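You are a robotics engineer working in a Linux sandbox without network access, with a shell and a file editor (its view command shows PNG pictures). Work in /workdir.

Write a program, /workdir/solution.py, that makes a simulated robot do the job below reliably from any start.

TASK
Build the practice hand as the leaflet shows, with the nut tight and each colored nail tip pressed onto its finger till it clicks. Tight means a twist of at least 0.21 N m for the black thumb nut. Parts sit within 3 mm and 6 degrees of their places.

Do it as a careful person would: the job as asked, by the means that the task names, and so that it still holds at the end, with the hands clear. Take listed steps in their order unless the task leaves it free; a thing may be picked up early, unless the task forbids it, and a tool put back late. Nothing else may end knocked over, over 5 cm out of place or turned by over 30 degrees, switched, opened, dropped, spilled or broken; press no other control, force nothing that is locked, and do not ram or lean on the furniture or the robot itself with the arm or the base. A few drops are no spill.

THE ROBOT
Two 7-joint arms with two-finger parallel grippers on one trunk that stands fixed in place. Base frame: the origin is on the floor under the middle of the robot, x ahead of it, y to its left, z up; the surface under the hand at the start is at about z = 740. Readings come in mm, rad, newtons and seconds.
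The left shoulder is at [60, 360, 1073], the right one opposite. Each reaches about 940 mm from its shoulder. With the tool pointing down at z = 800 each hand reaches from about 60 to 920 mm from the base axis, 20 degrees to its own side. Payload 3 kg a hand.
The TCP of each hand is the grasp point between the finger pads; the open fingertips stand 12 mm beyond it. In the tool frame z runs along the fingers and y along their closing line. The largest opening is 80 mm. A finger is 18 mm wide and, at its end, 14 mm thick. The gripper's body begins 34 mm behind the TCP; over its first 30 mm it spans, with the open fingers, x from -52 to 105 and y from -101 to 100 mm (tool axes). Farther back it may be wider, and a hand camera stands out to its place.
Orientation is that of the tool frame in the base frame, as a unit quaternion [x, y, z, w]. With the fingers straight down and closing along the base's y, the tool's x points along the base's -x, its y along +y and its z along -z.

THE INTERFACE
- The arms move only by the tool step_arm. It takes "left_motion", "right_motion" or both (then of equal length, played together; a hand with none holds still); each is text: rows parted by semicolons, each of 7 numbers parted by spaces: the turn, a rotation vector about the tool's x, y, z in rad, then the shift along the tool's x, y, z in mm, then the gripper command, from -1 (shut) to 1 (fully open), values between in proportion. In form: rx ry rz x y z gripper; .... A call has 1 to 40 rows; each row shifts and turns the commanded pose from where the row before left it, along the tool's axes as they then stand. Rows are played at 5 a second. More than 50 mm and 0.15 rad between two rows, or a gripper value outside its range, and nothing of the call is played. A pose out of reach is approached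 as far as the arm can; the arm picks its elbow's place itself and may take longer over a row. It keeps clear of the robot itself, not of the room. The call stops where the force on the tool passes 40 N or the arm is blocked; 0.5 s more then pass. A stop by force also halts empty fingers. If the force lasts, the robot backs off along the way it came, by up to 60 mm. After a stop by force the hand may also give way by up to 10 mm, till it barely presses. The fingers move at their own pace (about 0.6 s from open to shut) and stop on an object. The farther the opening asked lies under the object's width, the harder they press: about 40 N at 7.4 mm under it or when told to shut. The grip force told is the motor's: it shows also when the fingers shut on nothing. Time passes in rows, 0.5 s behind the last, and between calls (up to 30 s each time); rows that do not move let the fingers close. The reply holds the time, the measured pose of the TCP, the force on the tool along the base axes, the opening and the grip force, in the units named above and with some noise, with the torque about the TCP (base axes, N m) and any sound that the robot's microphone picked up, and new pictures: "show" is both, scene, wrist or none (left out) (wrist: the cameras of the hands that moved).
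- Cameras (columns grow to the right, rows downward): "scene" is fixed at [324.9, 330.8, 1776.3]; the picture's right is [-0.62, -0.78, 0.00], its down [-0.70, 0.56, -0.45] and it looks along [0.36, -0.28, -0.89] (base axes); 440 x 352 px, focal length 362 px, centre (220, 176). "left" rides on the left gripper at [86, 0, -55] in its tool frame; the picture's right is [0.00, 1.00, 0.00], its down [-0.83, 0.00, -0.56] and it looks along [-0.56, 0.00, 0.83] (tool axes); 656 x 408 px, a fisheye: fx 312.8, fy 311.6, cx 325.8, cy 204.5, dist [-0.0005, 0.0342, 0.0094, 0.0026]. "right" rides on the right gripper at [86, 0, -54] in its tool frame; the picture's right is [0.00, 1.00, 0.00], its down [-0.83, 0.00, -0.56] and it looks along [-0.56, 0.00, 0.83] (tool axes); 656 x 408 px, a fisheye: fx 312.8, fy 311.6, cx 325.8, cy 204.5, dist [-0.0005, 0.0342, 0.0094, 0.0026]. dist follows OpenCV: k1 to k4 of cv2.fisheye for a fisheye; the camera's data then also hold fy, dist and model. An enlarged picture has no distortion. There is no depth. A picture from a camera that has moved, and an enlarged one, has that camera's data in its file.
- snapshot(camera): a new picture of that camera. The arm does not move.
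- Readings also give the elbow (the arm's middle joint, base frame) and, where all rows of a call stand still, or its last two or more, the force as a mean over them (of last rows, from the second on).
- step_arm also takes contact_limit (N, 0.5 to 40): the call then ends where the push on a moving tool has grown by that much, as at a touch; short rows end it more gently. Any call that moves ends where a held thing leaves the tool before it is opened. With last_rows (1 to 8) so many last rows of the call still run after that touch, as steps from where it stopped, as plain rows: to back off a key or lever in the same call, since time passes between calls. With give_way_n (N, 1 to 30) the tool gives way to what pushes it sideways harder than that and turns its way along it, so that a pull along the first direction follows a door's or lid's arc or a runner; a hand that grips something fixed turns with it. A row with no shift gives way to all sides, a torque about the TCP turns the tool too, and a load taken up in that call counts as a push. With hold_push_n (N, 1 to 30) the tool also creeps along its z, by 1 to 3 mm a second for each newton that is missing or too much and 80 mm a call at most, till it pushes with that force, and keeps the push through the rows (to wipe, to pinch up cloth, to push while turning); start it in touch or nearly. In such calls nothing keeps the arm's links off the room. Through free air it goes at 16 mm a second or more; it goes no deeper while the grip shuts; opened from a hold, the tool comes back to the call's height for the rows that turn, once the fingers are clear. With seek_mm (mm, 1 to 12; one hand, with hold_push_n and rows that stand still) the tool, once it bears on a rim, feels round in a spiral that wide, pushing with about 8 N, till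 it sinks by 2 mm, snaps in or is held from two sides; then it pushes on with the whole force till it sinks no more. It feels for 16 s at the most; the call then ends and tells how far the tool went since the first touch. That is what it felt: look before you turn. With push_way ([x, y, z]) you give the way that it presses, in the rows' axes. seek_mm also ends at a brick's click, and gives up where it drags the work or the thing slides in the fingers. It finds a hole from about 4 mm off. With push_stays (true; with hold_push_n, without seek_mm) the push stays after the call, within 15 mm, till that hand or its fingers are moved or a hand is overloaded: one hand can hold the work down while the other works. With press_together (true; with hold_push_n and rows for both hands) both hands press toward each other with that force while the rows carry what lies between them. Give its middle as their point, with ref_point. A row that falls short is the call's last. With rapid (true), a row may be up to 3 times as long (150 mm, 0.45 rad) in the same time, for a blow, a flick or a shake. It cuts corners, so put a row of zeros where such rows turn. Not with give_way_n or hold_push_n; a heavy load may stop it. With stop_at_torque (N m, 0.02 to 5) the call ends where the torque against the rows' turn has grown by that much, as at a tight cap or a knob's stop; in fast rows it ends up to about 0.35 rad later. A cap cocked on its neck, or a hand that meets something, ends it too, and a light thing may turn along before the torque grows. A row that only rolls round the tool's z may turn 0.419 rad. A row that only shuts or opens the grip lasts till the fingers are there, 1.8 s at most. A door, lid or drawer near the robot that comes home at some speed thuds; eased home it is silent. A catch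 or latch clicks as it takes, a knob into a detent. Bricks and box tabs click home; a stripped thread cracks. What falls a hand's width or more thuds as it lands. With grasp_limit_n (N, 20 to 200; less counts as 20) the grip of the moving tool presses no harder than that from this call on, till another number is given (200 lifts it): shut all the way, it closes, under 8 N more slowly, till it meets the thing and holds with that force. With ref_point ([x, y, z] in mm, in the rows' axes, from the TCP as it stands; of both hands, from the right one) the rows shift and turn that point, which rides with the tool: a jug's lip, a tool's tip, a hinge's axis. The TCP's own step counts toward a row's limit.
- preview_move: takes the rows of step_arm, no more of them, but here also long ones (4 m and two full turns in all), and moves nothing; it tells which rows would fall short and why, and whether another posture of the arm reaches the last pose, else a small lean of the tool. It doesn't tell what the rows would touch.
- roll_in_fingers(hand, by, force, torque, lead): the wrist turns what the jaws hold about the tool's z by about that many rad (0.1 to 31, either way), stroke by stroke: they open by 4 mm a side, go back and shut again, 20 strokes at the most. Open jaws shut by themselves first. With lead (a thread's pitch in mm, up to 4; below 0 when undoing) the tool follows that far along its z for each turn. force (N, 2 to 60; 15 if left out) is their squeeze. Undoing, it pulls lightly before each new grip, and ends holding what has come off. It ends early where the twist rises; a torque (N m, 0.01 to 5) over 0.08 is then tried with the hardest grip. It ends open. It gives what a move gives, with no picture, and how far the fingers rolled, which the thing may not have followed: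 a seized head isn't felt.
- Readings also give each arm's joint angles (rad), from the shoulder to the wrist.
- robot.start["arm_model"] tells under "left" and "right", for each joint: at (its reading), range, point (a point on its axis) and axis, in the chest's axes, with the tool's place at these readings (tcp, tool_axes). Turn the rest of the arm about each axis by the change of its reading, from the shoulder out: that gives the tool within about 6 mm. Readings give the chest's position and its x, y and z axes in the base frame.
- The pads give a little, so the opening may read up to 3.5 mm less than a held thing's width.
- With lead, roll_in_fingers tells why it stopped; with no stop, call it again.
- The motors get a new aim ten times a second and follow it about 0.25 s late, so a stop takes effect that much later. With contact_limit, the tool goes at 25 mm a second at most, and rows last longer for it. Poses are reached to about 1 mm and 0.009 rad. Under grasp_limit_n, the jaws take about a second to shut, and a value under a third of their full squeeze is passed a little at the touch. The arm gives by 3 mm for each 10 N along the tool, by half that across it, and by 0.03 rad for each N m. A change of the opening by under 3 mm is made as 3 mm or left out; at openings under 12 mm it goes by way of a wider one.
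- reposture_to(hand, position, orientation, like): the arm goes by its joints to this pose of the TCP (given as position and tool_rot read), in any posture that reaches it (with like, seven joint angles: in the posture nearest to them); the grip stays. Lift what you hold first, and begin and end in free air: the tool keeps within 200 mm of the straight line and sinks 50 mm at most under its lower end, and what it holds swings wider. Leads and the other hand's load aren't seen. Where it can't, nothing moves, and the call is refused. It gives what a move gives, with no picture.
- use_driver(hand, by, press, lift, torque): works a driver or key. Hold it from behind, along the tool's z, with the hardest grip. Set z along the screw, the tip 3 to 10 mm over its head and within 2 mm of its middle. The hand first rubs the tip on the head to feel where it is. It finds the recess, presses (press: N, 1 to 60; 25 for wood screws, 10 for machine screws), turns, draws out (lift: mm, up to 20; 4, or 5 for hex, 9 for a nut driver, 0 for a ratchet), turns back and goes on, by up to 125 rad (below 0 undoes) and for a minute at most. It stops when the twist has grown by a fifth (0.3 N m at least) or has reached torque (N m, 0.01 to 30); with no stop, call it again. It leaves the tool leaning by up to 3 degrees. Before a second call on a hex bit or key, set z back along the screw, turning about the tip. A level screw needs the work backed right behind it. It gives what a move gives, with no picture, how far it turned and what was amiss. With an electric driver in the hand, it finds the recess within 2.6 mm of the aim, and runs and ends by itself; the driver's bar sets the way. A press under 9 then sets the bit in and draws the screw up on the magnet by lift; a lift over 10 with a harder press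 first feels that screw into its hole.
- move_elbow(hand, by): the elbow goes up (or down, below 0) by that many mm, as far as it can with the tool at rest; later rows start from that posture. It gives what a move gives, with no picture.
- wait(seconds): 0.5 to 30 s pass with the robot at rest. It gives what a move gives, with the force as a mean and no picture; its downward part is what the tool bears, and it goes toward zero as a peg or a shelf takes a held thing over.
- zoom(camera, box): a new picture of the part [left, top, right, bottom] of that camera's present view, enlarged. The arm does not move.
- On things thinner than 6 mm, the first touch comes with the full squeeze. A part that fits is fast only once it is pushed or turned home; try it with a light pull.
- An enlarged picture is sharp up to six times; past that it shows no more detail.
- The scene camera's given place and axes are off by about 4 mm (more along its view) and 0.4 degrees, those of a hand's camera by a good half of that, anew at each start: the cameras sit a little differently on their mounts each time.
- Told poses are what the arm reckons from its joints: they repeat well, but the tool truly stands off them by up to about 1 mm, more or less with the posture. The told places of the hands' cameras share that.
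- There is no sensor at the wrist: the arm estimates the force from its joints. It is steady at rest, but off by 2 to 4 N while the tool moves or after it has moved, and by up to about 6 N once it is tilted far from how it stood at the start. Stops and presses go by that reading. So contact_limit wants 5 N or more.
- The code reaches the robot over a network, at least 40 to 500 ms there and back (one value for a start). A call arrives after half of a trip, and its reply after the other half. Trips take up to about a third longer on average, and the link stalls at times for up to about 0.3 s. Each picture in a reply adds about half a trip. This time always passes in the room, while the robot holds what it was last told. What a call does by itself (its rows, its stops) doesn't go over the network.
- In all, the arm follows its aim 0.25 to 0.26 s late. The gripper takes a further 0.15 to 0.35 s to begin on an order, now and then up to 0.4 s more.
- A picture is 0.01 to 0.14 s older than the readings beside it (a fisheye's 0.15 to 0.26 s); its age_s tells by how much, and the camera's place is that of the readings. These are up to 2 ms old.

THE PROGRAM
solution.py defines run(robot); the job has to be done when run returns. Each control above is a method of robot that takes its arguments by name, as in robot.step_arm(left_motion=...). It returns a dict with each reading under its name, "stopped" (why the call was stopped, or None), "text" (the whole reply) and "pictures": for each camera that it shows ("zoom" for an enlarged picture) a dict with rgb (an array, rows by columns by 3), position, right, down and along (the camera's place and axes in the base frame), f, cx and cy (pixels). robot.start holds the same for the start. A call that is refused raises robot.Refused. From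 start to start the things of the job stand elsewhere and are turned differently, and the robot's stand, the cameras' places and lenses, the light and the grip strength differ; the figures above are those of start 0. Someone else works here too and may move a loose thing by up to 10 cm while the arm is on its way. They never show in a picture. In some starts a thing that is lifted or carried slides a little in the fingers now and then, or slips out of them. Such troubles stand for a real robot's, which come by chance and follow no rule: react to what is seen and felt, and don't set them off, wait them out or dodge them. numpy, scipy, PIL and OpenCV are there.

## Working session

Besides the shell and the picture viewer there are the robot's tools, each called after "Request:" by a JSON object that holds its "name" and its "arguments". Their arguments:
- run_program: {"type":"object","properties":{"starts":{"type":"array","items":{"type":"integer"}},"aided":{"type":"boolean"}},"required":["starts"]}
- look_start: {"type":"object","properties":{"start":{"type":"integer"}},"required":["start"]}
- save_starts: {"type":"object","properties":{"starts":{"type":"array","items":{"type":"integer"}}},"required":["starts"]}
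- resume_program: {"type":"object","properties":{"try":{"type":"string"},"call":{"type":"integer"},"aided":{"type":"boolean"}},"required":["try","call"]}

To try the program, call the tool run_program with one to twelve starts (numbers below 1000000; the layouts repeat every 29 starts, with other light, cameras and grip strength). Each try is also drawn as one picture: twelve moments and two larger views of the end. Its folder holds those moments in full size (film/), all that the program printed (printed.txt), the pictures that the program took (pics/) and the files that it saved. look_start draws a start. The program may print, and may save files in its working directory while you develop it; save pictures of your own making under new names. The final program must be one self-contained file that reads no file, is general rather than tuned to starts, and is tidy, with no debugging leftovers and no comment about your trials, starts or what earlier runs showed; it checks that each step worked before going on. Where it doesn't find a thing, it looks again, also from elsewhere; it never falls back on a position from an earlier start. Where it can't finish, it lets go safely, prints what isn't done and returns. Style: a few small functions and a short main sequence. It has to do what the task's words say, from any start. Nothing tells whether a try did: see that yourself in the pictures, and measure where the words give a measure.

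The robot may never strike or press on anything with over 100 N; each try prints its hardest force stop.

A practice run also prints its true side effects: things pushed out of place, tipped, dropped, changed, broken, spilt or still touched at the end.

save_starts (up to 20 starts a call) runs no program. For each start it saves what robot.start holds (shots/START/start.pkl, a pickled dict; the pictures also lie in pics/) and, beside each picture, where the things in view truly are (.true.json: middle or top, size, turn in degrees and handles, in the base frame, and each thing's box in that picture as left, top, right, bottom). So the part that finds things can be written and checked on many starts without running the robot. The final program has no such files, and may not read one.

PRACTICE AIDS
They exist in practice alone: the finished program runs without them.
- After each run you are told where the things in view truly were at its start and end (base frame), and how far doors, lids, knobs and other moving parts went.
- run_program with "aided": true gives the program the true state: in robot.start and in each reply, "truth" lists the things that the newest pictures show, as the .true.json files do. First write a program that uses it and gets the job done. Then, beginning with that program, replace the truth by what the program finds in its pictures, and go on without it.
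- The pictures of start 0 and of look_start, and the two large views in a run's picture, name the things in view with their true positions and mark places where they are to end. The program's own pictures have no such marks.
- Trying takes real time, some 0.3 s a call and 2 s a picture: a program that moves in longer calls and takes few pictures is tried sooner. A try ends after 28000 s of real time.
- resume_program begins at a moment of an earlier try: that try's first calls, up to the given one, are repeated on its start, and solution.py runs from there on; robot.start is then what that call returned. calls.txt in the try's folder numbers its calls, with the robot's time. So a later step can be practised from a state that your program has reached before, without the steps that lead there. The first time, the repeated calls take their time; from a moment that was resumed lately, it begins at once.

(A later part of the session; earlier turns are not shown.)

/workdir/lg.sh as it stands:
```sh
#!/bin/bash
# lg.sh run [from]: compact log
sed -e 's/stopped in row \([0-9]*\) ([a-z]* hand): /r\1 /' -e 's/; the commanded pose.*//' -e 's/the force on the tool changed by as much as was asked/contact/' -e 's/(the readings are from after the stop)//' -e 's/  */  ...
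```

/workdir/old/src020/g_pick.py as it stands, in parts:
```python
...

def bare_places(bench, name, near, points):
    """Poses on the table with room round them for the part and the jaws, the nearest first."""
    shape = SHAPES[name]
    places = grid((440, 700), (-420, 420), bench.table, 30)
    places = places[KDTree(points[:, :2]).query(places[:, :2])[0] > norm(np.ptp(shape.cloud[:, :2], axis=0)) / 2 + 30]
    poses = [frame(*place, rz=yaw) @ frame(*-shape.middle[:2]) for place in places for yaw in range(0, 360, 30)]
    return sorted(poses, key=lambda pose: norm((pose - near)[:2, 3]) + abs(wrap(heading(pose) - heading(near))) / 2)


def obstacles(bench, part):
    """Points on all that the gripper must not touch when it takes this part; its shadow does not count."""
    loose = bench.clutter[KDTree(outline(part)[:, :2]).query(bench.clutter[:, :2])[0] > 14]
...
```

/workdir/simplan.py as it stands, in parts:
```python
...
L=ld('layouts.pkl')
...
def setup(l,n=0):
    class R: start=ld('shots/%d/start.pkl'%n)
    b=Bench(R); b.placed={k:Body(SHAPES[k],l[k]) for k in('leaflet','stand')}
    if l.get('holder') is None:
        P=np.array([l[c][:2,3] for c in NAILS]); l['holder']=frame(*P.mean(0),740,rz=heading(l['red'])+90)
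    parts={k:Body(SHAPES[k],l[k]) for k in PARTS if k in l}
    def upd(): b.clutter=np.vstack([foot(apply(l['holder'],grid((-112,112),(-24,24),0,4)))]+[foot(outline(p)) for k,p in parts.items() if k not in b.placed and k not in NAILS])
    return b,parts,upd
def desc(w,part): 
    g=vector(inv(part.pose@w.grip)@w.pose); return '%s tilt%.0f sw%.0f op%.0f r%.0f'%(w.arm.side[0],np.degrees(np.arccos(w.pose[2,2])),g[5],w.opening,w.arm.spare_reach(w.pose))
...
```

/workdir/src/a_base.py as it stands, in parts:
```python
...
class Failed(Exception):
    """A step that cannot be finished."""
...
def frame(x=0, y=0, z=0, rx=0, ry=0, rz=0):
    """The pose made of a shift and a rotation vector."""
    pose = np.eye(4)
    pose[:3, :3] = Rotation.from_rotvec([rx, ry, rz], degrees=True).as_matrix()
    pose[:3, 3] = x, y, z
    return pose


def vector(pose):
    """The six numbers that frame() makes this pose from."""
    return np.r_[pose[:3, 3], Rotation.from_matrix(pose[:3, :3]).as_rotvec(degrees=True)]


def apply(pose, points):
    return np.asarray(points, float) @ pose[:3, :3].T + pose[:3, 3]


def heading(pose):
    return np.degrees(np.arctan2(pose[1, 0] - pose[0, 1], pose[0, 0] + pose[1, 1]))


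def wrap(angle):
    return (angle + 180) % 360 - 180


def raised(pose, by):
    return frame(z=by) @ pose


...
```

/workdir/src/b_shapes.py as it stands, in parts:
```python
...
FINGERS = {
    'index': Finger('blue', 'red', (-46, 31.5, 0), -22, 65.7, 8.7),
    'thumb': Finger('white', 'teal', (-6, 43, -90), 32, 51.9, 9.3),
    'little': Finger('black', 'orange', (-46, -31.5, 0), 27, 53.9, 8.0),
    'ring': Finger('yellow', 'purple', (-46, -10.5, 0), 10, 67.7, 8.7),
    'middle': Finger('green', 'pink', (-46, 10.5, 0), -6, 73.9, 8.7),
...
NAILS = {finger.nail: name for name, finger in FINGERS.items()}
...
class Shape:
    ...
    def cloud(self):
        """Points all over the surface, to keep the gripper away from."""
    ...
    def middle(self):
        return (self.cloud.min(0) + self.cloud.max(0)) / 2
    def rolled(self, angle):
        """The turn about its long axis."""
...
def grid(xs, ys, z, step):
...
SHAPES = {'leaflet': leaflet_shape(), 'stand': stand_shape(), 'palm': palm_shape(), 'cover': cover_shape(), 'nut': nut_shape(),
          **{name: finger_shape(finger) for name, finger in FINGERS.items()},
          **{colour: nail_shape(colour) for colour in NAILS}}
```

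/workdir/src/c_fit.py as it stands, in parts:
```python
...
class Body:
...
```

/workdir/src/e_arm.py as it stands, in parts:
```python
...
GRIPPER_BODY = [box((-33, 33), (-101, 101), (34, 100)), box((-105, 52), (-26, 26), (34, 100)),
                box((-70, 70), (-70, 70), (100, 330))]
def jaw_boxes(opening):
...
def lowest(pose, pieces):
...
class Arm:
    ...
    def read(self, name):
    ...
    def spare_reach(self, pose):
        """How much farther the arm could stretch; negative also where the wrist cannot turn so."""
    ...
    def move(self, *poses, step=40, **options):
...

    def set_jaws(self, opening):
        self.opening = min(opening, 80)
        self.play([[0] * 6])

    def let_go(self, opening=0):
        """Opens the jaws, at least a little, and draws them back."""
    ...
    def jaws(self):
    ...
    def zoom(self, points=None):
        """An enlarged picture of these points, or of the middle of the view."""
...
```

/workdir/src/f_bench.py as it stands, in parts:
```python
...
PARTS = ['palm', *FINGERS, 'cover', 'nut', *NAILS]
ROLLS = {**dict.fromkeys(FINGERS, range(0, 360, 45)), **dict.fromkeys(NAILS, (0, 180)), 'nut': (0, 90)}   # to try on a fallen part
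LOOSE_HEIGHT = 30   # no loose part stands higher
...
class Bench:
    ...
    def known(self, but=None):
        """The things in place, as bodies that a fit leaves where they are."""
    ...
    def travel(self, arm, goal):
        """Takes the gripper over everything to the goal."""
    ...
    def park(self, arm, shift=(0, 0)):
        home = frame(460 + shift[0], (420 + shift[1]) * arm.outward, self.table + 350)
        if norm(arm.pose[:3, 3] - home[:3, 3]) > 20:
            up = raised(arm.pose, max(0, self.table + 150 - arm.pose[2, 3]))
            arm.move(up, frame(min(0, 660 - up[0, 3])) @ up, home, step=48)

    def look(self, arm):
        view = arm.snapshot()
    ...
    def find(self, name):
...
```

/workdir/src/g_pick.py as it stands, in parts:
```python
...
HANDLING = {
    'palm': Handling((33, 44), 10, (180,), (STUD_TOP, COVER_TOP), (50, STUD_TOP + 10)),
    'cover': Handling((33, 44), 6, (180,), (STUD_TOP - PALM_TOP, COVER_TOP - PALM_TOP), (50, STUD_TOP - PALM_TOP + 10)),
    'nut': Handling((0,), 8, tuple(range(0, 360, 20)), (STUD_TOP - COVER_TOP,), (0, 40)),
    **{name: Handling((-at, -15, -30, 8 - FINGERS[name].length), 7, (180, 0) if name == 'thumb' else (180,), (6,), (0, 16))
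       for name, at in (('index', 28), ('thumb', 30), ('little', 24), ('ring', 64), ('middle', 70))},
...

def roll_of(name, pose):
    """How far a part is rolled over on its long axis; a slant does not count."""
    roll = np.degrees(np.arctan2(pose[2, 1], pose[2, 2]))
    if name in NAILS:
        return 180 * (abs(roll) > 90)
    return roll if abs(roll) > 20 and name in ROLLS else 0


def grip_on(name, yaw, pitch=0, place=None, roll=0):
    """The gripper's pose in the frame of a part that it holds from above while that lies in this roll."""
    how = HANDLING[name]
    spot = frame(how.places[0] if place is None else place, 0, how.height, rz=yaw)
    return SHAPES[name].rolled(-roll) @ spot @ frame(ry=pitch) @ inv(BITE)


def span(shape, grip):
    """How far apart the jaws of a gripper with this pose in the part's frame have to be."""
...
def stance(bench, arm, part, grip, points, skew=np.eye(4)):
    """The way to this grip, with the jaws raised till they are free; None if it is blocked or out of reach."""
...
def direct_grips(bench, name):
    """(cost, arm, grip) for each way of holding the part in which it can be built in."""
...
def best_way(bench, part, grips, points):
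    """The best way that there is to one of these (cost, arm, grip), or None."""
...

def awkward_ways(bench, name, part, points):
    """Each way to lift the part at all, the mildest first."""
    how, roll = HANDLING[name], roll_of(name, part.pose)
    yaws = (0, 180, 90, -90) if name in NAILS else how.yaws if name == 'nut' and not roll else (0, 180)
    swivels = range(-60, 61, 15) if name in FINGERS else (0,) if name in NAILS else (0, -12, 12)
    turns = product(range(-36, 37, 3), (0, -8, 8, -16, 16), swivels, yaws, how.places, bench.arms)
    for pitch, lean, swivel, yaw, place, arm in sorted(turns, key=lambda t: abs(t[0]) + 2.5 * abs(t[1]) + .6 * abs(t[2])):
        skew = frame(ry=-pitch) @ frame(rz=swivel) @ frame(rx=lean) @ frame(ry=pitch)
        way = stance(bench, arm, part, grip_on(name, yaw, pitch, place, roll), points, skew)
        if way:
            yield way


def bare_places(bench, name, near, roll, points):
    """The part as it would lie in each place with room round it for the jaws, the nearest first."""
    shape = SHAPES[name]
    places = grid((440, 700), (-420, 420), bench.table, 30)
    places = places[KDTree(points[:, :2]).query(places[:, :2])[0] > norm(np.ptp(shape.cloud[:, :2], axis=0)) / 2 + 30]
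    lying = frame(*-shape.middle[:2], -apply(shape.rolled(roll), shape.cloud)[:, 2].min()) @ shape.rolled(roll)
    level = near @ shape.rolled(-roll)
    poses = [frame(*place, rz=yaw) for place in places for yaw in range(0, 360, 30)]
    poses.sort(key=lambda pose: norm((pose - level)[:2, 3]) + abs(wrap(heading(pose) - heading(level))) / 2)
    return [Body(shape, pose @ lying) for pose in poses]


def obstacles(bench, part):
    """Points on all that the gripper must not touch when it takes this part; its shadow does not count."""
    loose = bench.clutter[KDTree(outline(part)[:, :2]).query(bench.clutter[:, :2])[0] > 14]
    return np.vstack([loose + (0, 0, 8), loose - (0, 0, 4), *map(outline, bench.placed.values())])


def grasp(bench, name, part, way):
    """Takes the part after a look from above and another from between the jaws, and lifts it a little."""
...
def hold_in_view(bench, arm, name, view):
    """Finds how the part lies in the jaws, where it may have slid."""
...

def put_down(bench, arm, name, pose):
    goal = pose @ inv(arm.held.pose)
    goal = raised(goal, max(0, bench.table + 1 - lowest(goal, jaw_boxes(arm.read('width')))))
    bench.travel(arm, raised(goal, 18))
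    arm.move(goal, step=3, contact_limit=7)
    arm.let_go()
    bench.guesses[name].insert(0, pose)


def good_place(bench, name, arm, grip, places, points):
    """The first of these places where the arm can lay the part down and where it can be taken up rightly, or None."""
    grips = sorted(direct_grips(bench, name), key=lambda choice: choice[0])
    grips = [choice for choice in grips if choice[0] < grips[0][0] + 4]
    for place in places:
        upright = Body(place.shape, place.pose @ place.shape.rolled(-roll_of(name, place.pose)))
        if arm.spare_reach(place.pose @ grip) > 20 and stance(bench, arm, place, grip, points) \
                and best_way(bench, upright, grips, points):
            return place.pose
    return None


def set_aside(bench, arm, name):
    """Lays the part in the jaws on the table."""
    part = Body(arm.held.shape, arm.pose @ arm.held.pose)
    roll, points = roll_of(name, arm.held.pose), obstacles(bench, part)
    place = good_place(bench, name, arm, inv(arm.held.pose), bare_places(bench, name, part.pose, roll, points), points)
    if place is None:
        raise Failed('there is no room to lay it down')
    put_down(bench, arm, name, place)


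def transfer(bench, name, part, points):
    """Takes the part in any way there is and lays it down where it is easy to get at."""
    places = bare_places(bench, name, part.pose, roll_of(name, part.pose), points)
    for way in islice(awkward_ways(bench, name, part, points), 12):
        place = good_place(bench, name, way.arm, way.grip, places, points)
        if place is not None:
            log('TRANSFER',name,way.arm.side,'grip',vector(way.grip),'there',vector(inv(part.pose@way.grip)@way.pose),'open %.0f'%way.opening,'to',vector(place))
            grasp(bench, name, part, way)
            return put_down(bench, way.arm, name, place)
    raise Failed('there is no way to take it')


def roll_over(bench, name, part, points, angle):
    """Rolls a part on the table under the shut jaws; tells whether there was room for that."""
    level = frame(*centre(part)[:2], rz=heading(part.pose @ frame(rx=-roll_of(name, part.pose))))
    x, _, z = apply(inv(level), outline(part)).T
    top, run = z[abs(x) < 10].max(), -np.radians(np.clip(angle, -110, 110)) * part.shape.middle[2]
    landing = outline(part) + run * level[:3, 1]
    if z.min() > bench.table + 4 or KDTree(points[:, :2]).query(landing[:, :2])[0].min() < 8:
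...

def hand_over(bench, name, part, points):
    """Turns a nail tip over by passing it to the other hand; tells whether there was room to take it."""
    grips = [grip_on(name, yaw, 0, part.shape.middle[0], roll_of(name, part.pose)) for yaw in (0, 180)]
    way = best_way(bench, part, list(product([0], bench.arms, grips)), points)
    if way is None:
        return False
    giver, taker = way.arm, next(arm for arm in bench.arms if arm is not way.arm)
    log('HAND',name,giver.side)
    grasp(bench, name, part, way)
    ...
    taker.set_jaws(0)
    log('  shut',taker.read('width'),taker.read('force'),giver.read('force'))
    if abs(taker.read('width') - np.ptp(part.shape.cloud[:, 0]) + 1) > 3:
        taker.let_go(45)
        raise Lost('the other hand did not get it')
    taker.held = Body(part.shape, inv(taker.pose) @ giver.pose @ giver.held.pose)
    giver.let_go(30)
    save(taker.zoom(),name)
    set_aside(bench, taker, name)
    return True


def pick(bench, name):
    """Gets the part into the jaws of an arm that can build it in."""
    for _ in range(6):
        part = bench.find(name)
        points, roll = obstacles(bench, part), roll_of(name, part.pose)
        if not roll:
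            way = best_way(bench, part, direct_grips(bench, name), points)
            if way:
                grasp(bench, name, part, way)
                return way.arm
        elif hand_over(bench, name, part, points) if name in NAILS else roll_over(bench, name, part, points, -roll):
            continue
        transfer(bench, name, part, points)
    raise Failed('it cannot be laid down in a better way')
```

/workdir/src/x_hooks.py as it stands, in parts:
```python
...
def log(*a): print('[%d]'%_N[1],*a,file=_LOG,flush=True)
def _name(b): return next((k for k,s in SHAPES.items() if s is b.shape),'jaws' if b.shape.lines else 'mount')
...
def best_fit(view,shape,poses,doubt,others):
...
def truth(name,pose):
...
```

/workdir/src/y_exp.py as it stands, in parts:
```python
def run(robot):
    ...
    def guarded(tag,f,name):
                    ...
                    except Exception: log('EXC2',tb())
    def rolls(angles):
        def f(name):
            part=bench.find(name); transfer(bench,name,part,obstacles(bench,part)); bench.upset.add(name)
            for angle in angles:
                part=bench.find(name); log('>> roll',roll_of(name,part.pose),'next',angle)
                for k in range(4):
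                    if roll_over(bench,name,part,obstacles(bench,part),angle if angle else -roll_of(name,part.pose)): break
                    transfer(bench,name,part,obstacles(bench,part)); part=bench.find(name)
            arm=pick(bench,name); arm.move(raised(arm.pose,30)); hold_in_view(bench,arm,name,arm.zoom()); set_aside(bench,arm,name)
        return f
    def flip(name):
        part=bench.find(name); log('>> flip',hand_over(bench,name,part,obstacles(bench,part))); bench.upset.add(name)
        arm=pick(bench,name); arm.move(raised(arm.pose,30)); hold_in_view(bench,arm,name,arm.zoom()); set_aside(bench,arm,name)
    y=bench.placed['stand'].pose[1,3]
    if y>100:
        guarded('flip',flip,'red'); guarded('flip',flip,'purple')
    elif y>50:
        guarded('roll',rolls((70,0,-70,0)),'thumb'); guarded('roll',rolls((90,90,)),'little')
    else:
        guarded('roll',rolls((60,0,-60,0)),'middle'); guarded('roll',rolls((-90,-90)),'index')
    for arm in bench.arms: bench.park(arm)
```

```bash
cd /workdir; python3 - <<'E'
def sub(f,a,b):
    s=open(f).read(); assert s.count(a)==1,(f,a,s.count(a)); open(f,'w').write(s.replace(a,b))
def between(f,a,b,new):
    s=open(f).read(); i=s.index(a); j=s.index(b,i); open(f,'w').write(s[:i]+new+s[j:])
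f='src/f_bench.py'
sub(f,""", **dict.fromkeys(NAILS, (0, 180)), 'nut': (0, 90)}   # to try""",""", **dict.fromkeys(NAILS, (0, 180))}   # to try""")
sub(f,'''            arm.move(up, frame(min(0, 660 - up[0, 3])) @ up, home, step=48)
''','''            arm.move(up, frame(min(0, 660 - up[0, 3])) @ up, home, step=48)
            arm.raise_elbow()
''')
sub('src/e_arm.py','''    def set_jaws(''','''    def raise_elbow(self):
        """Brings the elbow back over the shoulder if it has swung out."""
        if abs(self.read('elbow')[1] - self.shoulder[1]) > 120:
            log('ELBOW',self.side,self.read('elbow'),self.read('joint angles'))
            self.reply = self.robot.move_elbow(hand=self.side, by=400)
            log('  now',self.read('elbow'),self.read('joint angles'),self.reply['text'][:200])

    def set_jaws(''')
f='src/g_pick.py'
between(f,'def roll_of','def grip_on','''def roll_of(name, pose):
    """How far a part is rolled over on its long axis; a slant does not count."""
    roll = np.degrees(np.arctan2(pose[2, 1], pose[2, 2]))
    if name in NAILS:
        return 180 * (abs(roll) > 90)
    return roll if name in FINGERS and abs(roll) > 8 else 0


''')
between(f,'def awkward_ways','def bare_places','''def awkward_ways(bench, name, part, points):
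    """Each way to lift the part at all, the mildest first; leaning into a rolled finger begins to turn it up."""
    how, roll = HANDLING[name], roll_of(name, part.pose)
    wanted = np.clip(roll, -12, 12) * (name in FINGERS)
    yaws = (0, 180, 90, -90) if name in NAILS else how.yaws if name == 'nut' else (0, 180)
    swivels = range(-60, 61, 15) if name in FINGERS else (0, -12, 12) if name in ('palm', 'cover') else (0,)
    turns = product(range(-36, 37, 3), range(-12, 13, 6), swivels, yaws, how.places, bench.arms)
    for pitch, lean, swivel, yaw, place, arm in sorted(turns, key=lambda t: abs(t[0]) + 2.5 * abs(t[1] - wanted) + .6 * abs(t[2])):
        skew = frame(ry=-pitch) @ frame(rz=swivel) @ frame(ry=pitch)
        way = stance(bench, arm, part, grip_on(name, yaw, pitch, place, roll - lean), points, skew)
        if way:
            yield way


''')
between(f,'def bare_places','def obstacles','''def bare_places(bench, name, near, points):
    """Level poses with room round them for the part and the jaws, the nearest first."""
    shape = SHAPES[name]
    places = grid((440, 700), (-420, 420), bench.table, 30)
    places = places[KDTree(points[:, :2]).query(places[:, :2])[0] > norm(np.ptp(shape.cloud[:, :2], axis=0)) / 2 + 30]
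    poses = [frame(*place, rz=yaw) @ frame(*-shape.middle[:2]) for place in places for yaw in range(0, 360, 30)]
    near = near @ shape.rolled(-roll_of(name, near))
    return sorted(poses, key=lambda pose: norm((pose - near)[:2, 3]) + abs(wrap(heading(pose) - heading(near))) / 2)


''')
between(f,'def put_down','def hand_over','''def good_place(bench, name, arm, grip, places, points):
    """The pose in the first of these places in which the arm can let the part go, so that it is easy to get at; or None."""
    shape, roll = SHAPES[name], roll_of(name, inv(grip))
    lying = shape.rolled(roll - np.clip(roll, -35, 35) * (name in FINGERS) if WANT is None else roll+WANT)
    lying = raised(lying, -min(lowest(lying, [shape.cloud]), lowest(lying @ grip, GRIPPER_BODY) - 6.5,
                               lowest(lying @ grip, jaw_boxes(span(shape, grip) + 7)) - 1))
    grips = sorted(direct_grips(bench, name), key=lambda choice: choice[0])
    grips = [choice for choice in grips if choice[0] < grips[0][0] + 4]
    for place in places:
        if arm.spare_reach(place @ lying @ grip) > 20 and stance(bench, arm, Body(shape, place @ lying), grip, points) \\
                and best_way(bench, Body(shape, place), grips, points):
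            return place @ lying
    return None
WANT=None

def set_aside(bench, arm, name):
    """Lays the part in the jaws on the table; a rolled finger is turned toward upright as far as the gripper can lean."""
    part, grip = Body(arm.held.shape, arm.pose @ arm.held.pose), inv(arm.held.pose)
    points = obstacles(bench, part)
    pose = good_place(bench, name, arm, grip, bare_places(bench, name, part.pose, points), points)
    if pose is None:
        raise Failed('there is no room to lay it down')
    log('ASIDE',name,vector(pose),'roll %.0f'%roll_of(name,pose),'drop %.1f'%(lowest(pose,[part.shape.cloud])-bench.table))
    bench.travel(arm, raised(pose @ grip, 18))
    arm.move(pose @ grip, step=3, contact_limit=7)
    arm.let_go()
    bench.guesses[name].insert(0, raised(pose, -lowest(pose, [part.shape.cloud]) + bench.table))


def roll_in_jaws(bench, arm):
    """Finds how far the closing jaws have rolled the part."""
    shape, pose = arm.held.shape, arm.pose @ arm.held.pose
    view = arm.zoom(apply(pose, shape.cloud))
    part = best_fit(view, shape, [pose @ shape.rolled(roll) for roll in range(-45, 46, 15)], (1.5, 1, 1.5, 6, 2, 1),
                    [arm.jaws(), *bench.known()])
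    log('ROLLINJAWS',vector(inv(pose)@part.pose),'sup %.2f'%part.support); truth(_name(part),part.pose)
    if part.support > .6:
        arm.held.pose = inv(view.gripper) @ part.pose


def transfer(bench, name, part, points):
    """Takes the part in any way there is and lays it down where it is easy to get at."""
    places = bare_places(bench, name, part.pose, points)
    for way in islice(awkward_ways(bench, name, part, points), 12):
        if good_place(bench, name, way.arm, way.grip, places, points) is not None:
            log('TRANSFER',name,way.arm.side,'roll %.0f'%roll_of(name,part.pose),'grip',vector(way.grip),'there',vector(inv(part.pose@way.grip)@way.pose),'open %.0f'%way.opening)
            grasp(bench, name, part, way)
            if name in FINGERS and roll_of(name, inv(way.grip)):
                roll_in_jaws(bench, way.arm)
            return set_aside(bench, way.arm, name)
    raise Failed('there is no way to take it')


''')
sub(f,'''    set_aside(bench, taker, name)
    return True
''','''    set_aside(bench, taker, name)
    bench.park(taker)
    return True
''')
sub(f,'''        elif hand_over(bench, name, part, points) if name in NAILS else roll_over(bench, name, part, points, -roll):
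''','''        elif name in NAILS and hand_over(bench, name, part, points):
''')
sub(f,"    for _ in range(6):\n        part = bench.find(name)","    for _ in range(9):\n        part = bench.find(name)")
sub(f,"    wanted = np.clip(roll, -12, 12) * (name in FINGERS)\n","    wanted = np.clip(roll, -12, 12) * (name in FINGERS) if WANT is None else -np.sign(WANT)*12\n")
f='src/y_exp.py'
between(f,'    def rolls(','    def flip','''    def rolls(angles):
        def f(name):
            global WANT
            bench.upset.add(name)
            for WANT in angles:
                part=bench.find(name); log('>> roll',roll_of(name,part.pose),'next',WANT)
                transfer(bench,name,part,obstacles(bench,part))
            WANT=None; log('>> back')
            arm=pick(bench,name); arm.move(raised(arm.pose,30)); hold_in_view(bench,arm,name,arm.zoom()); set_aside(bench,arm,name)
        return f
''')
between(f,"    y=bench.placed","    for arm in bench.arms: bench.park(arm)",'''    y=bench.placed['stand'].pose[1,3]
    if y>100:
        guarded('flip',flip,'red'); guarded('roll',rolls((40,40)),'little')
    elif y>50:
        guarded('roll',rolls((40,40)),'thumb'); guarded('roll',rolls((-40,-40)),'thumb')
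    elif y>0:
        guarded('roll',rolls((-40,-40,-40,-40)),'index')
    else:
        guarded('roll',rolls((40,40,40,40)),'middle')
''')
E
./mk.sh src/x_hooks.py src/y_exp.py; cat > t13.py <<'E'
from simplan import *
import dev
b,parts,upd=setup(L[10],10); upd()
for name in ('middle','thumb'):
  for roll in (0,28,-58,90,176):
    sh=SHAPES[name]; p=parts[name].pose@sh.rolled(roll); p=raised(p,740-lowest(p,[sh.cloud])); part=Body(sh,p); pts=obstacles(b,part); t=time.time()
    places=bare_places(b,name,part.pose,pts)
    for w in islice(awkward_ways(b,name,part,pts),12):
        g=good_place(b,name,w.arm,w.grip,places,pts)
        if g is not None: print(name,roll,desc(w,part),'inhand %.0f'%roll_of(name,inv(w.grip)),'released %.0f'%roll_of(name,g),'drop %.1f'%(lowest(g,[sh.cloud])-740),vector(g@w.grip),'%.1fs'%(time.time()-t)); break
E
python3 t13.py
```

```text
middle 0 r tilt0 sw0 op29 r270 inhand 0 released 0 drop 0.0 [ 584.47 -372.47  754.      0.      0.     90.  ] 0.1s
middle 28 r tilt12 sw0 op31 r233 inhand 16 released 0 drop 6.3 [ 583.05 -372.47  760.09  -12.56  -12.56   89.36] 0.1s
middle -58 r tilt12 sw0 op33 r302 inhand -46 released -11 drop 23.1 [ 587.43 -372.47  776.58   27.41   27.41   86.94] 0.1s
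middle 90 r tilt12 sw0 op26 r233 inhand 78 released 43 drop 22.7 [ 601.59 -368.66  776.58  -21.05  -36.45  115.62] 0.1s
middle 176 r tilt12 sw-0 op31 r233 inhand 164 released 129 drop 22.9 [ 601.59 -368.66  776.58  -21.05  -36.45  115.62] 0.2s
thumb 0 r tilt0 sw-0 op33 r161 inhand 0 released 0 drop 0.0 [ 679.01 -296.53  754.      0.      0.     60.  ] 0.3s
thumb 28 r tilt12 sw-0 op33 r187 inhand 16 released 0 drop 6.7 [ 680.24 -297.24  760.46   14.51    8.38   59.59] 0.1s
thumb -58 r tilt12 sw-0 op34 r133 inhand -46 released -11 drop 23.1 [ 681.65 -304.22  776.58  -35.     -0.     -0.  ] 0.1s
thumb 90 r tilt12 sw-0 op32 r187 inhand 78 released 43 drop 20.8 [ 681.57 -298.01  776.58   31.7    18.3    58.05] 0.1s
thumb 176 r tilt12 sw-0 op26 r186 inhand 164 released 129 drop 17.3 [ 681.57 -298.01  776.58   31.7    18.3    58.05] 0.2s
```

Request:
{"name": "run_program", "arguments": {"starts": [0,3,2,10], "aided": true}}

```text
start 0: the program ran to its end; ended at 308 s after 157 calls; force stops 1, the hardest at 40 N; side effects: none; picture: runs/024_start0/film.png
truly, at the start (base frame, mm): practice hand palm middle [651.0, 340.0, 749.0], turned -58.0 degrees; practice hand cover middle [454.0, 380.0, 746.0], turned 32.0 degrees; practice thumb middle [714.0, -290.0, 749.0], turned -86.0 degrees; practice index finger middle [836.0, -197.0, 749.0], turned 58.0 degrees; practice middle finger middle [476.0, 71.0, 749.0], turned 111.0 degrees; practice ring finger middle [648.0, -68.0, 749.0], turned 35.0 degrees; practice little finger middle [518.0, -66.0, 749.0], turned -120.0 degrees; black thumb nut middle [627.0, 461.0, 748.0], turned -142.0 degrees; teal nail tip middle [768.0, 325.0, 762.0], turned -90.0 degrees; red nail tip middle [768.0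, 460.0, 762.0], turned -90.0 degrees; pink nail tip middle [768.0, 370.0, 762.0], turned -90.0 degrees; purple nail tip middle [768.0, 280.0, 762.0], turned -90.0 degrees; orange nail tip middle [768.0, 415.0, 762.0], turned -90.0 degrees; leaflet middle [961.0, 100.0, 873.0], turned -75.0 degrees
truly, at the end (base frame, mm): practice hand palm middle [651.0, 340.0, 749.0], turned -58.0 degrees; practice hand cover middle [454.0, 380.0, 746.0], turned 32.0 degrees; practice thumb middle [714.0, -290.0, 749.0], turned -86.0 degrees; practice index finger middle [836.0, -197.0, 749.0], turned 58.0 degrees; practice middle finger middle [423.0, 138.0, 749.0], turned 90.0 degrees; practice ring finger middle [648.0, -68.0, 749.0], turned 35.0 degrees; practice little finger middle [528.0, -73.0, 749.0], turned -89.0 degrees; black thumb nut middle [627.0, 461.0, 748.0], turned -142.0 degrees; teal nail tip middle [768.0, 325.0, 762.0], turned -90.0 degrees; red nail tip middle [471.0, 18.0, 744.0], turned -94.0 degrees; pink nail tip middle [768.0, 370.0, 762.0], turned -90.0 degrees; purple nail tip middle [768.0, 280.0, 762.0], turned -90.0 degrees; orange nail tip middle [768.0, 415.0, 762.0], turned -90.0 degrees

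start 3: the program ran to its end; ended at 259 s after 138 calls; force stops 0; side effects: none; picture: runs/024_start3/film.png
truly, at the start (base frame, mm): practice hand palm middle [434.0, 287.0, 749.0], turned -8.0 degrees; practice hand cover middle [417.0, 431.0, 746.0], turned 174.0 degrees; practice thumb middle [561.0, -388.0, 749.0], turned 10.0 degrees; practice index finger middle [714.0, -257.0, 749.0], turned 102.0 degrees; practice middle finger middle [469.0, -241.0, 749.0], turned 21.0 degrees; practice ring finger middle [681.0, -133.0, 749.0], turned -8.0 degrees; practice little finger middle [572.0, -232.0, 749.0], turned -7.0 degrees; black thumb nut middle [849.0, 386.0, 748.0], turned 91.0 degrees; teal nail tip middle [675.0, 337.0, 762.0], turned -84.0 degrees; red nail tip middle [662.0, 471.0, 762.0], turned -84.0 degrees; pink nail tip middle [671.0, 381.0, 762.0], turned -84.0 degrees; purple nail tip middle [680.0, 292.0, 762.0], turned -84.0 degrees; orange nail tip middle [666.0, 426.0, 762.0], turned -84.0 degrees; nail tip holder middle [673.0, 382.0, 751.0], turned -84.0 degrees
truly, at the end (base frame, mm): practice hand palm middle [434.0, 287.0, 749.0], turned -8.0 degrees; practice hand cover middle [417.0, 431.0, 746.0], turned 174.0 degrees; practice thumb middle [556.0, -390.0, 749.0], turned 0.0 degrees; practice index finger middle [714.0, -257.0, 749.0], turned 102.0 degrees; practice middle finger middle [469.0, -241.0, 749.0], turned 21.0 degrees; practice ring finger middle [681.0, -133.0, 749.0], turned -8.0 degrees; practice little finger middle [572.0, -232.0, 749.0], turned -7.0 degrees; black thumb nut middle [849.0, 386.0, 748.0], turned 91.0 degrees; teal nail tip middle [675.0, 337.0, 762.0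], turned -84.0 degrees; red nail tip middle [662.0, 471.0, 762.0], turned -84.0 degrees; pink nail tip middle [671.0, 381.0, 762.0], turned -84.0 degrees; purple nail tip middle [680.0, 292.0, 762.0], turned -84.0 degrees; orange nail tip middle [666.0, 426.0, 762.0], turned -84.0 degrees; nail tip holder middle [673.0, 382.0, 751.0], turned -84.0 degrees

start 2: the program ran to its end; ended at 213 s after 129 calls; force stops 0; side effects: none; picture: runs/024_start2/film.png
truly, at the start (base frame, mm): practice hand palm middle [631.0, 260.0, 749.0], turned 112.0 degrees; practice hand cover middle [628.0, 445.0, 746.0], turned 23.0 degrees; practice thumb middle [687.0, -191.0, 749.0], turned -88.0 degrees; practice index finger middle [654.0, -418.0, 749.0], turned -76.0 degrees; practice middle finger middle [839.0, -288.0, 749.0], turned -42.0 degrees; practice ring finger middle [660.0, -118.0, 749.0], turned -56.0 degrees; practice little finger middle [645.0, -296.0, 749.0], turned 139.0 degrees; black thumb nut middle [840.0, 479.0, 748.0], turned 25.0 degrees; teal nail tip middle [793.0, 234.0, 762.0], turned -92.0 degrees; red nail tip middle [797.0, 369.0, 762.0], turned -92.0 degrees; pink nail tip middle [794.0, 279.0, 762.0], turned -92.0 degrees; purple nail tip middle [792.0, 189.0, 762.0], turned -92.0 degrees; orange nail tip middle [796.0, 324.0, 762.0], turned -92.0 degrees; leaflet middle [977.0, 16.0, 873.0], turned -84.0 degrees; nail tip holder middle [796.0, 279.0, 751.0], turned -92.0 degrees
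truly, at the end (base frame, mm): practice hand palm middle [631.0, 260.0, 749.0], turned 112.0 degrees; practice hand cover middle [628.0, 445.0, 746.0], turned 23.0 degrees; practice thumb middle [687.0, -191.0, 749.0], turned -88.0 degrees; practice index finger middle [615.0, -420.0, 749.0], turned -120.0 degrees; practice middle finger middle [839.0, -288.0, 749.0], turned -42.0 degrees; practice ring finger middle [660.0, -118.0, 749.0], turned -56.0 degrees; practice little finger middle [645.0, -296.0, 749.0], turned 139.0 degrees; black thumb nut middle [840.0, 479.0, 748.0], turned 25.0 degrees; teal nail tip middle [793.0, 234.0, 762.0], turned -92.0 degrees; red nail tip middle [797.0, 369.0, 762.0], turned -92.0 degrees; pink nail tip middle [794.0, 279.0, 762.0], turned -92.0 degrees; purple nail tip middle [792.0, 189.0, 762.0], turned -92.0 degrees; orange nail tip middle [796.0, 324.0, 762.0], turned -92.0 degrees

start 10: the program ran to its end; ended at 456 s after 245 calls; force stops 0; side effects: none; picture: runs/024_start10/film.png
truly, at the start (base frame, mm): practice hand palm middle [498.0, 152.0, 749.0], turned -96.0 degrees; practice hand cover middle [632.0, 358.0, 746.0], turned 167.0 degrees; practice thumb middle [661.0, -223.0, 749.0], turned 146.0 degrees; practice index finger middle [446.0, -338.0, 749.0], turned -103.0 degrees; practice middle finger middle [587.0, -279.0, 749.0], turned -21.0 degrees; practice ring finger middle [535.0, -172.0, 749.0], turned -107.0 degrees; practice little finger middle [773.0, -237.0, 749.0], turned -98.0 degrees; black thumb nut middle [679.0, 141.0, 748.0], turned 73.0 degrees; teal nail tip middle [802.0, 104.0, 762.0], turned -90.0 degrees; red nail tip middle [801.0,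 239.0, 762.0], turned -90.0 degrees; pink nail tip middle [801.0, 149.0, 762.0], turned -90.0 degrees; purple nail tip middle [802.0, 59.0, 762.0], turned -90.0 degrees; orange nail tip middle [801.0, 194.0, 762.0], turned -90.0 degrees; nail tip holder middle [803.0, 149.0, 751.0], turned -90.0 degrees; leaflet middle [948.0, -50.0, 873.0], turned -88.0 degrees
truly, at the end (base frame, mm): practice hand palm middle [498.0, 152.0, 749.0], turned -96.0 degrees; practice hand cover middle [632.0, 358.0, 746.0], turned 167.0 degrees; practice thumb middle [661.0, -223.0, 749.0], turned 146.0 degrees; practice index finger middle [446.0, -338.0, 749.0], turned -103.0 degrees; practice middle finger middle [585.0, -361.0, 749.0], turned 0.0 degrees; practice ring finger middle [535.0, -172.0, 749.0], turned -107.0 degrees; practice little finger middle [773.0, -237.0, 749.0], turned -98.0 degrees; black thumb nut middle [679.0, 141.0, 748.0], turned 73.0 degrees; teal nail tip middle [802.0, 104.0, 762.0], turned -90.0 degrees; red nail tip middle [801.0, 239.0, 762.0], turned -90.0 degrees; pink nail tip middle [801.0, 149.0, 762.0], turned -90.0 degrees; purple nail tip middle [802.0, 59.0, 762.0], turned -90.0 degrees; orange nail tip middle [801.0, 194.0, 762.0], turned -90.0 degrees
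```

```bash
cd /workdir; for r in 0 3 2 10; do echo "#### $r"; ./lg.sh 024_start$r 16 | grep -E -A1 "EXAMINE|ROLLIN" | grep -E "TRUTH" | awk '{for(i=1;i<=NF;i++) if($i=="tilt") printf "%s%s ",$1,$(i+1)}'; echo;  ./lg.sh 024_start$r 16 | grep -E "=====|>>|ROLL|HAND|EXAMINE|EXC|LOST|TRANSFER|ASIDE|ELBOW|now|measure|heard|STOP [^N]" | sed -e 's/grip.*open/open/' -e 's/ASIDE.*\] roll/ASIDE roll/' -e 's/EXAMINE.*sup/EX sup/' | cut -c1-190; done
```

```text
#### 0
[48]180 [79]0 [96]0 [106]9 [119]125 [129]130 [141]0 
[13] ===== flip red
[16] HAND red left
[26] measure red slid [-0.15 0.08 0.18 -0.17 0.53 -0.31] sup 1.00
[33] ASIDE roll 180 drop 1.8
[34] ELBOW left [64.0, 151.9, 1325.0] [-1.265, -0.817, 0.935, 2.435, 0.646, 1.335, -0.695]
[35] now [5.0, 310.0, 1391.0] [-0.44, -0.466, 0.264, 2.477, 0.127, 1.126, -0.258] time_s: 78.2
[40] ELBOW right [-8.1, -487.1, 1366.1] [0.682, -0.618, -0.733, 2.459, -0.428, 1.203, 0.211]
[41] now [-6.9, -385.2, 1392.0] [0.099, -0.463, -0.225, 2.477, -0.112, 1.121, -0.058] time_s: 93.8
[41] >> flip True
[48] EX sup 0.93
[48] HAND red left
[57] measure red slid [ 0.33 0.11 -0.3 0.34 0.58 -0.03] sup 0.89
[64] ASIDE roll 0 drop 2.6
[65] ELBOW left [-9.1, 502.0, 1359.0] [-2.402, 0.658, 2.356, 2.464, -0.476, 1.211, 0.248]
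[66] now [-10.0, 426.0, 1385.1] [-2.78, 0.508, 2.676, 2.482, -0.241, 1.126, 0.049] time_s: 136.1
[71] ELBOW right [37.2, -199.1, 1356.0] [2.084, 0.672, -2.351, 2.464, 0.494, 1.229, -0.565]
[72] now [12.9, -263.0, 1381.1] [2.412, 0.534, -2.621, 2.482, 0.284, 1.147, -0.389] time_s: 151.0
[79] EX sup 1.00
[85] left {} t 168.3 [473.1, 16.5, 759.5] F [-1.0, 1.8, 1.7] w 0.0 STOP r1 the force on the tool passed its limit at 40 N 
[87] EXC Lost('the jaws did not get it') @ guarded:1369 > flip:1388 > pick:1162 > grasp:1047
[87] ===== roll little
[88] ELBOW left [4.2, 571.8, 1315.1] [-2.14, 0.862, 2.189, 2.435, -0.684, 1.36, 0.429]
[89] now [-12.1, 437.0, 1381.8] [-2.716, 0.529, 2.623, 2.478, -0.276, 1.148, 0.082] time_s: 177.6
[96] EX sup 0.90
[96] >> roll 0 next 40
[96] TRANSFER little left roll 0 open 24
[97] ELBOW right [25.1, -235.1, 1372.8] [2.246, 0.583, -2.48, 2.468, 0.377, 1.18, -0.466]
[98] now [8.1, -292.1, 1388.0] [2.581, 0.487, -2.768, 2.48, 0.192, 1.127, -0.309] time_s: 191.6
[106] ROLLINJAWS [-0.71 -1.33 -0.08 -9.02 0.52 0.06] sup 0.94
[106] ASIDE roll 40 drop 21.7
[111] ELBOW left [31.0, 217.9, 1365.9] [-0.976, -0.62, 0.731, 2.459, 0.428, 1.201, -0.506]
[112] now [3.1, 315.2, 1390.9] [-0.403, -0.464, 0.236, 2.477, 0.113, 1.119, -0.241] time_s: 218.5
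[119] EX sup 0.83
[119] >> roll 130.49264050219074 next 40
[119] TRANSFER little left roll 130 open 32
[120] ELBOW right [25.1, -233.0, 1371.9] [2.239, 0.588, -2.473, 2.468, 0.382, 1.182, -0.471]
[121] now [8.2, -292.0, 1388.0] [2.585, 0.489, -2.77, 2.478, 0.19, 1.129, -0.307] time_s: 232.8
[129] ROLLINJAWS [ 0.75 0.92 0.33 3.74 -0.4 0.36] sup 0.88
[129] ASIDE roll -174 drop 31.0
[133] >> back
[141] EX sup 0.85
[142] ELBOW right [26.0, -233.0, 1372.3] [2.234, 0.588, -2.468, 2.464, 0.386, 1.185, -0.473]
[143] now [9.1, -292.0, 1387.9] [2.578, 0.487, -2.766, 2.475, 0.19, 1.131, -0.309] time_s: 278.4
[152] measure little slid [ 0.66 -0. -0.49 0.09 -0.95 -0.47] sup 0.92
[152] ASIDE roll 0 drop 0.0
#### 3
[21]0 [39]0 [47]1 [58]180 [66]178 [77]180 [86]180 [94]180 [105]0 [113]0 [124]0 
[13] ===== roll thumb
[21] EX sup 0.91
[21] >> roll 0 next 40
[21] TRANSFER thumb right roll 0 open 33
[28] ASIDE roll 40 drop 16.1
[39] EX sup 0.92
[39] >> roll 0 next 40
[39] TRANSFER thumb right roll 0 open 26
[47] ROLLINJAWS [-0.35 -0.17 -0.06 -1.05 -1.06 0.48] sup 0.95
[47] ASIDE roll 51 drop 25.0
[51] >> back
[58] EX sup 0.52
[58] TRANSFER thumb right roll 130 open 33
[66] ROLLINJAWS [ 1.43 4.54 5.4 51.68 0.2 1.76] sup 0.84
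[66] ASIDE roll 135 drop 13.2
[77] EX sup 0.62
[77] TRANSFER thumb right roll 172 open 33
[79] EXC Lost('it has been moved') @ guarded:1369 > f:1384 > pick:1166 > transfer:1113 > grasp:1035
[79] ===== roll thumb
[86] EX sup 0.90
[86] >> roll 179.3391352067696 next -40
[86] TRANSFER thumb right roll 179 open 26
[94] ROLLINJAWS [-0.09 0.7 -0.42 4.71 1.23 0.28] sup 0.86
[94] ASIDE roll 132 drop 23.2
[105] EX sup 0.87
[105] >> roll 0 next -40
[105] TRANSFER thumb right roll 0 open 26
[113] ROLLINJAWS [-0.53 0.01 0.33 0.64 -1.13 -0.25] sup 0.93
[113] ASIDE roll -51 drop 27.6
[117] >> back
[124] EX sup 0.96
[133] measure thumb slid [-0.51 -0.04 0.19 -0.08 0.01 -0.19] sup 0.95
[133] ASIDE roll 0 drop 0.0
#### 2
[21]0 [39]0 [47]0 [58]180 [66]175 [77]180 [85]179 [96]180 [104]180 [115]0 
[13] ===== roll index
[21] EX sup 0.85
[21] >> roll 0 next -40
[21] TRANSFER index right roll 0 open 32
[28] ASIDE roll -40 drop 16.5
[39] EX sup 0.86
[39] >> roll 0 next -40
[39] TRANSFER index right roll 0 open 32
[47] ROLLINJAWS [-0.3 -0.13 -0.52 0.01 -0.01 -0.29] sup 0.89
[47] ASIDE roll -52 drop 25.4
[58] EX sup 0.89
[58] >> roll -179.7630094400552 next -40
[58] TRANSFER index right roll -180 open 25
[66] ROLLINJAWS [ 0.04 -0.16 0.76 -0.41 0.51 -0.09] sup 0.87
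[66] ASIDE roll 128 drop 27.1
[77] EX sup 0.84
[77] >> roll 178.19475123813405 next -40
[77] TRANSFER index right roll 178 open 32
[85] ROLLINJAWS [-0.53 0.09 -0.93 -1.13 -0.24 -0.04] sup 0.87
[85] ASIDE roll 131 drop 29.0
[89] >> back
[96] EX sup 0.91
[96] TRANSFER index right roll 180 open 32
[104] ROLLINJAWS [ 0.29 -0.35 -0.16 -2.91 0.92 0.1 ] sup 0.84
[104] ASIDE roll 130 drop 18.8
[115] EX sup 0.94
[124] measure index slid [ 0.32 -0. 0.05 -0.15 -0.74 0.33] sup 0.96
[124] ASIDE roll 0 drop 0.0
#### 10
[21]0 [29]7 [40]90 [48]90 [59]58 [67]57 [78]90 [86]90 [97]127 [105]121 [116]90 [124]89 [135]127 [143]126 [154]180 [162]179 [173]178 [181]179 [192]127 [200]122 [211]90 [219]89 [230]0 
[13] ===== roll middle
[21] EX sup 0.80
[21] >> roll 0 next 40
[21] TRANSFER middle right roll 0 open 23
[29] ROLLINJAWS [-0.02 0.38 -1. 7.12 0.26 0.31] sup 0.95
[29] ASIDE roll 59 drop 26.1
[40] EX sup 0.81
[40] >> roll 90.43382499238321 next 40
[40] TRANSFER middle right roll 90 open 26
[48] ROLLINJAWS [-0.26 2.8 -2.89 2.94 4.6 2.09] sup 0.74
[48] ASIDE roll 145 drop 28.5
[59] EX sup 0.84
[59] >> roll 57.438513386427495 next 40
[59] TRANSFER middle right roll 57 open 33
[67] ROLLINJAWS [ 0.86 -0.04 0.29 -0.45 0.51 1.02] sup 0.93
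[67] ASIDE roll 103 drop 27.8
[78] EX sup 0.79
[78] >> roll -89.46275981606288 next 40
[78] TRANSFER middle right roll -89 open 32
[86] ROLLINJAWS [-0.04 0.82 0.15 -0.4 -0.03 2.96] sup 0.90
[86] ASIDE roll -44 drop 30.0
[90] >> back
[97] EX sup 0.86
[97] TRANSFER middle right roll -128 open 33
[105] ROLLINJAWS [ 0.48 2.17 0.58 3.73 -0.77 1.07] sup 0.91
[105] ASIDE roll -77 drop 18.1
[116] EX sup 0.91
[116] TRANSFER middle right roll -90 open 32
[124] ROLLINJAWS [ 0.06 0.64 -0.22 0.39 0.81 -0.36] sup 0.89
[124] ASIDE roll -42 drop 18.9
[135] EX sup 0.89
[135] TRANSFER middle right roll -126 open 33
[143] ROLLINJAWS [-0.17 -0.18 0.26 -2.12 -0.08 -0.43] sup 0.94
[143] ASIDE roll -81 drop 20.8
[154] EX sup 0.94
[154] TRANSFER middle right roll -180 open 23
[162] ROLLINJAWS [-0.5 -1.91 -0.1 0.2 1.67 -1.74] sup 0.89
[162] ASIDE roll -133 drop 19.4
[173] EX sup 0.90
[173] TRANSFER middle right roll -179 open 30
[181] ROLLINJAWS [ 0.36 -0.28 -0.21 -0.36 0.52 0.03] sup 0.87
[181] ASIDE roll -138 drop 19.6
[192] EX sup 0.81
[192] TRANSFER middle right roll -128 open 26
[200] ROLLINJAWS [-0.13 1.72 0.27 5.67 0.12 -0.04] sup 0.93
[200] ASIDE roll -76 drop 18.1
[211] EX sup 0.88
[211] TRANSFER middle right roll -89 open 32
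[219] ROLLINJAWS [-0.48 0.98 0.15 0.49 -0.24 0.35] sup 0.88
[219] ASIDE roll -42 drop 18.2
[230] EX sup 0.91
[239] measure middle slid [-0.07 -0.04 0.03 -0.31 0.9 -0.64] sup 0.95
[239] ASIDE roll 0 drop 0.0
[244] ELBOW right [-0.9, -559.1, 1325.0] [0.951, -0.82, -0.922, 2.449, -0.649, 1.323, 0.396]
[245] now [-12.0, -402.1, 1389.0] [0.206, -0.489, -0.319, 2.491, -0.169, 1.121, -0.01] time_s: 455.8
```

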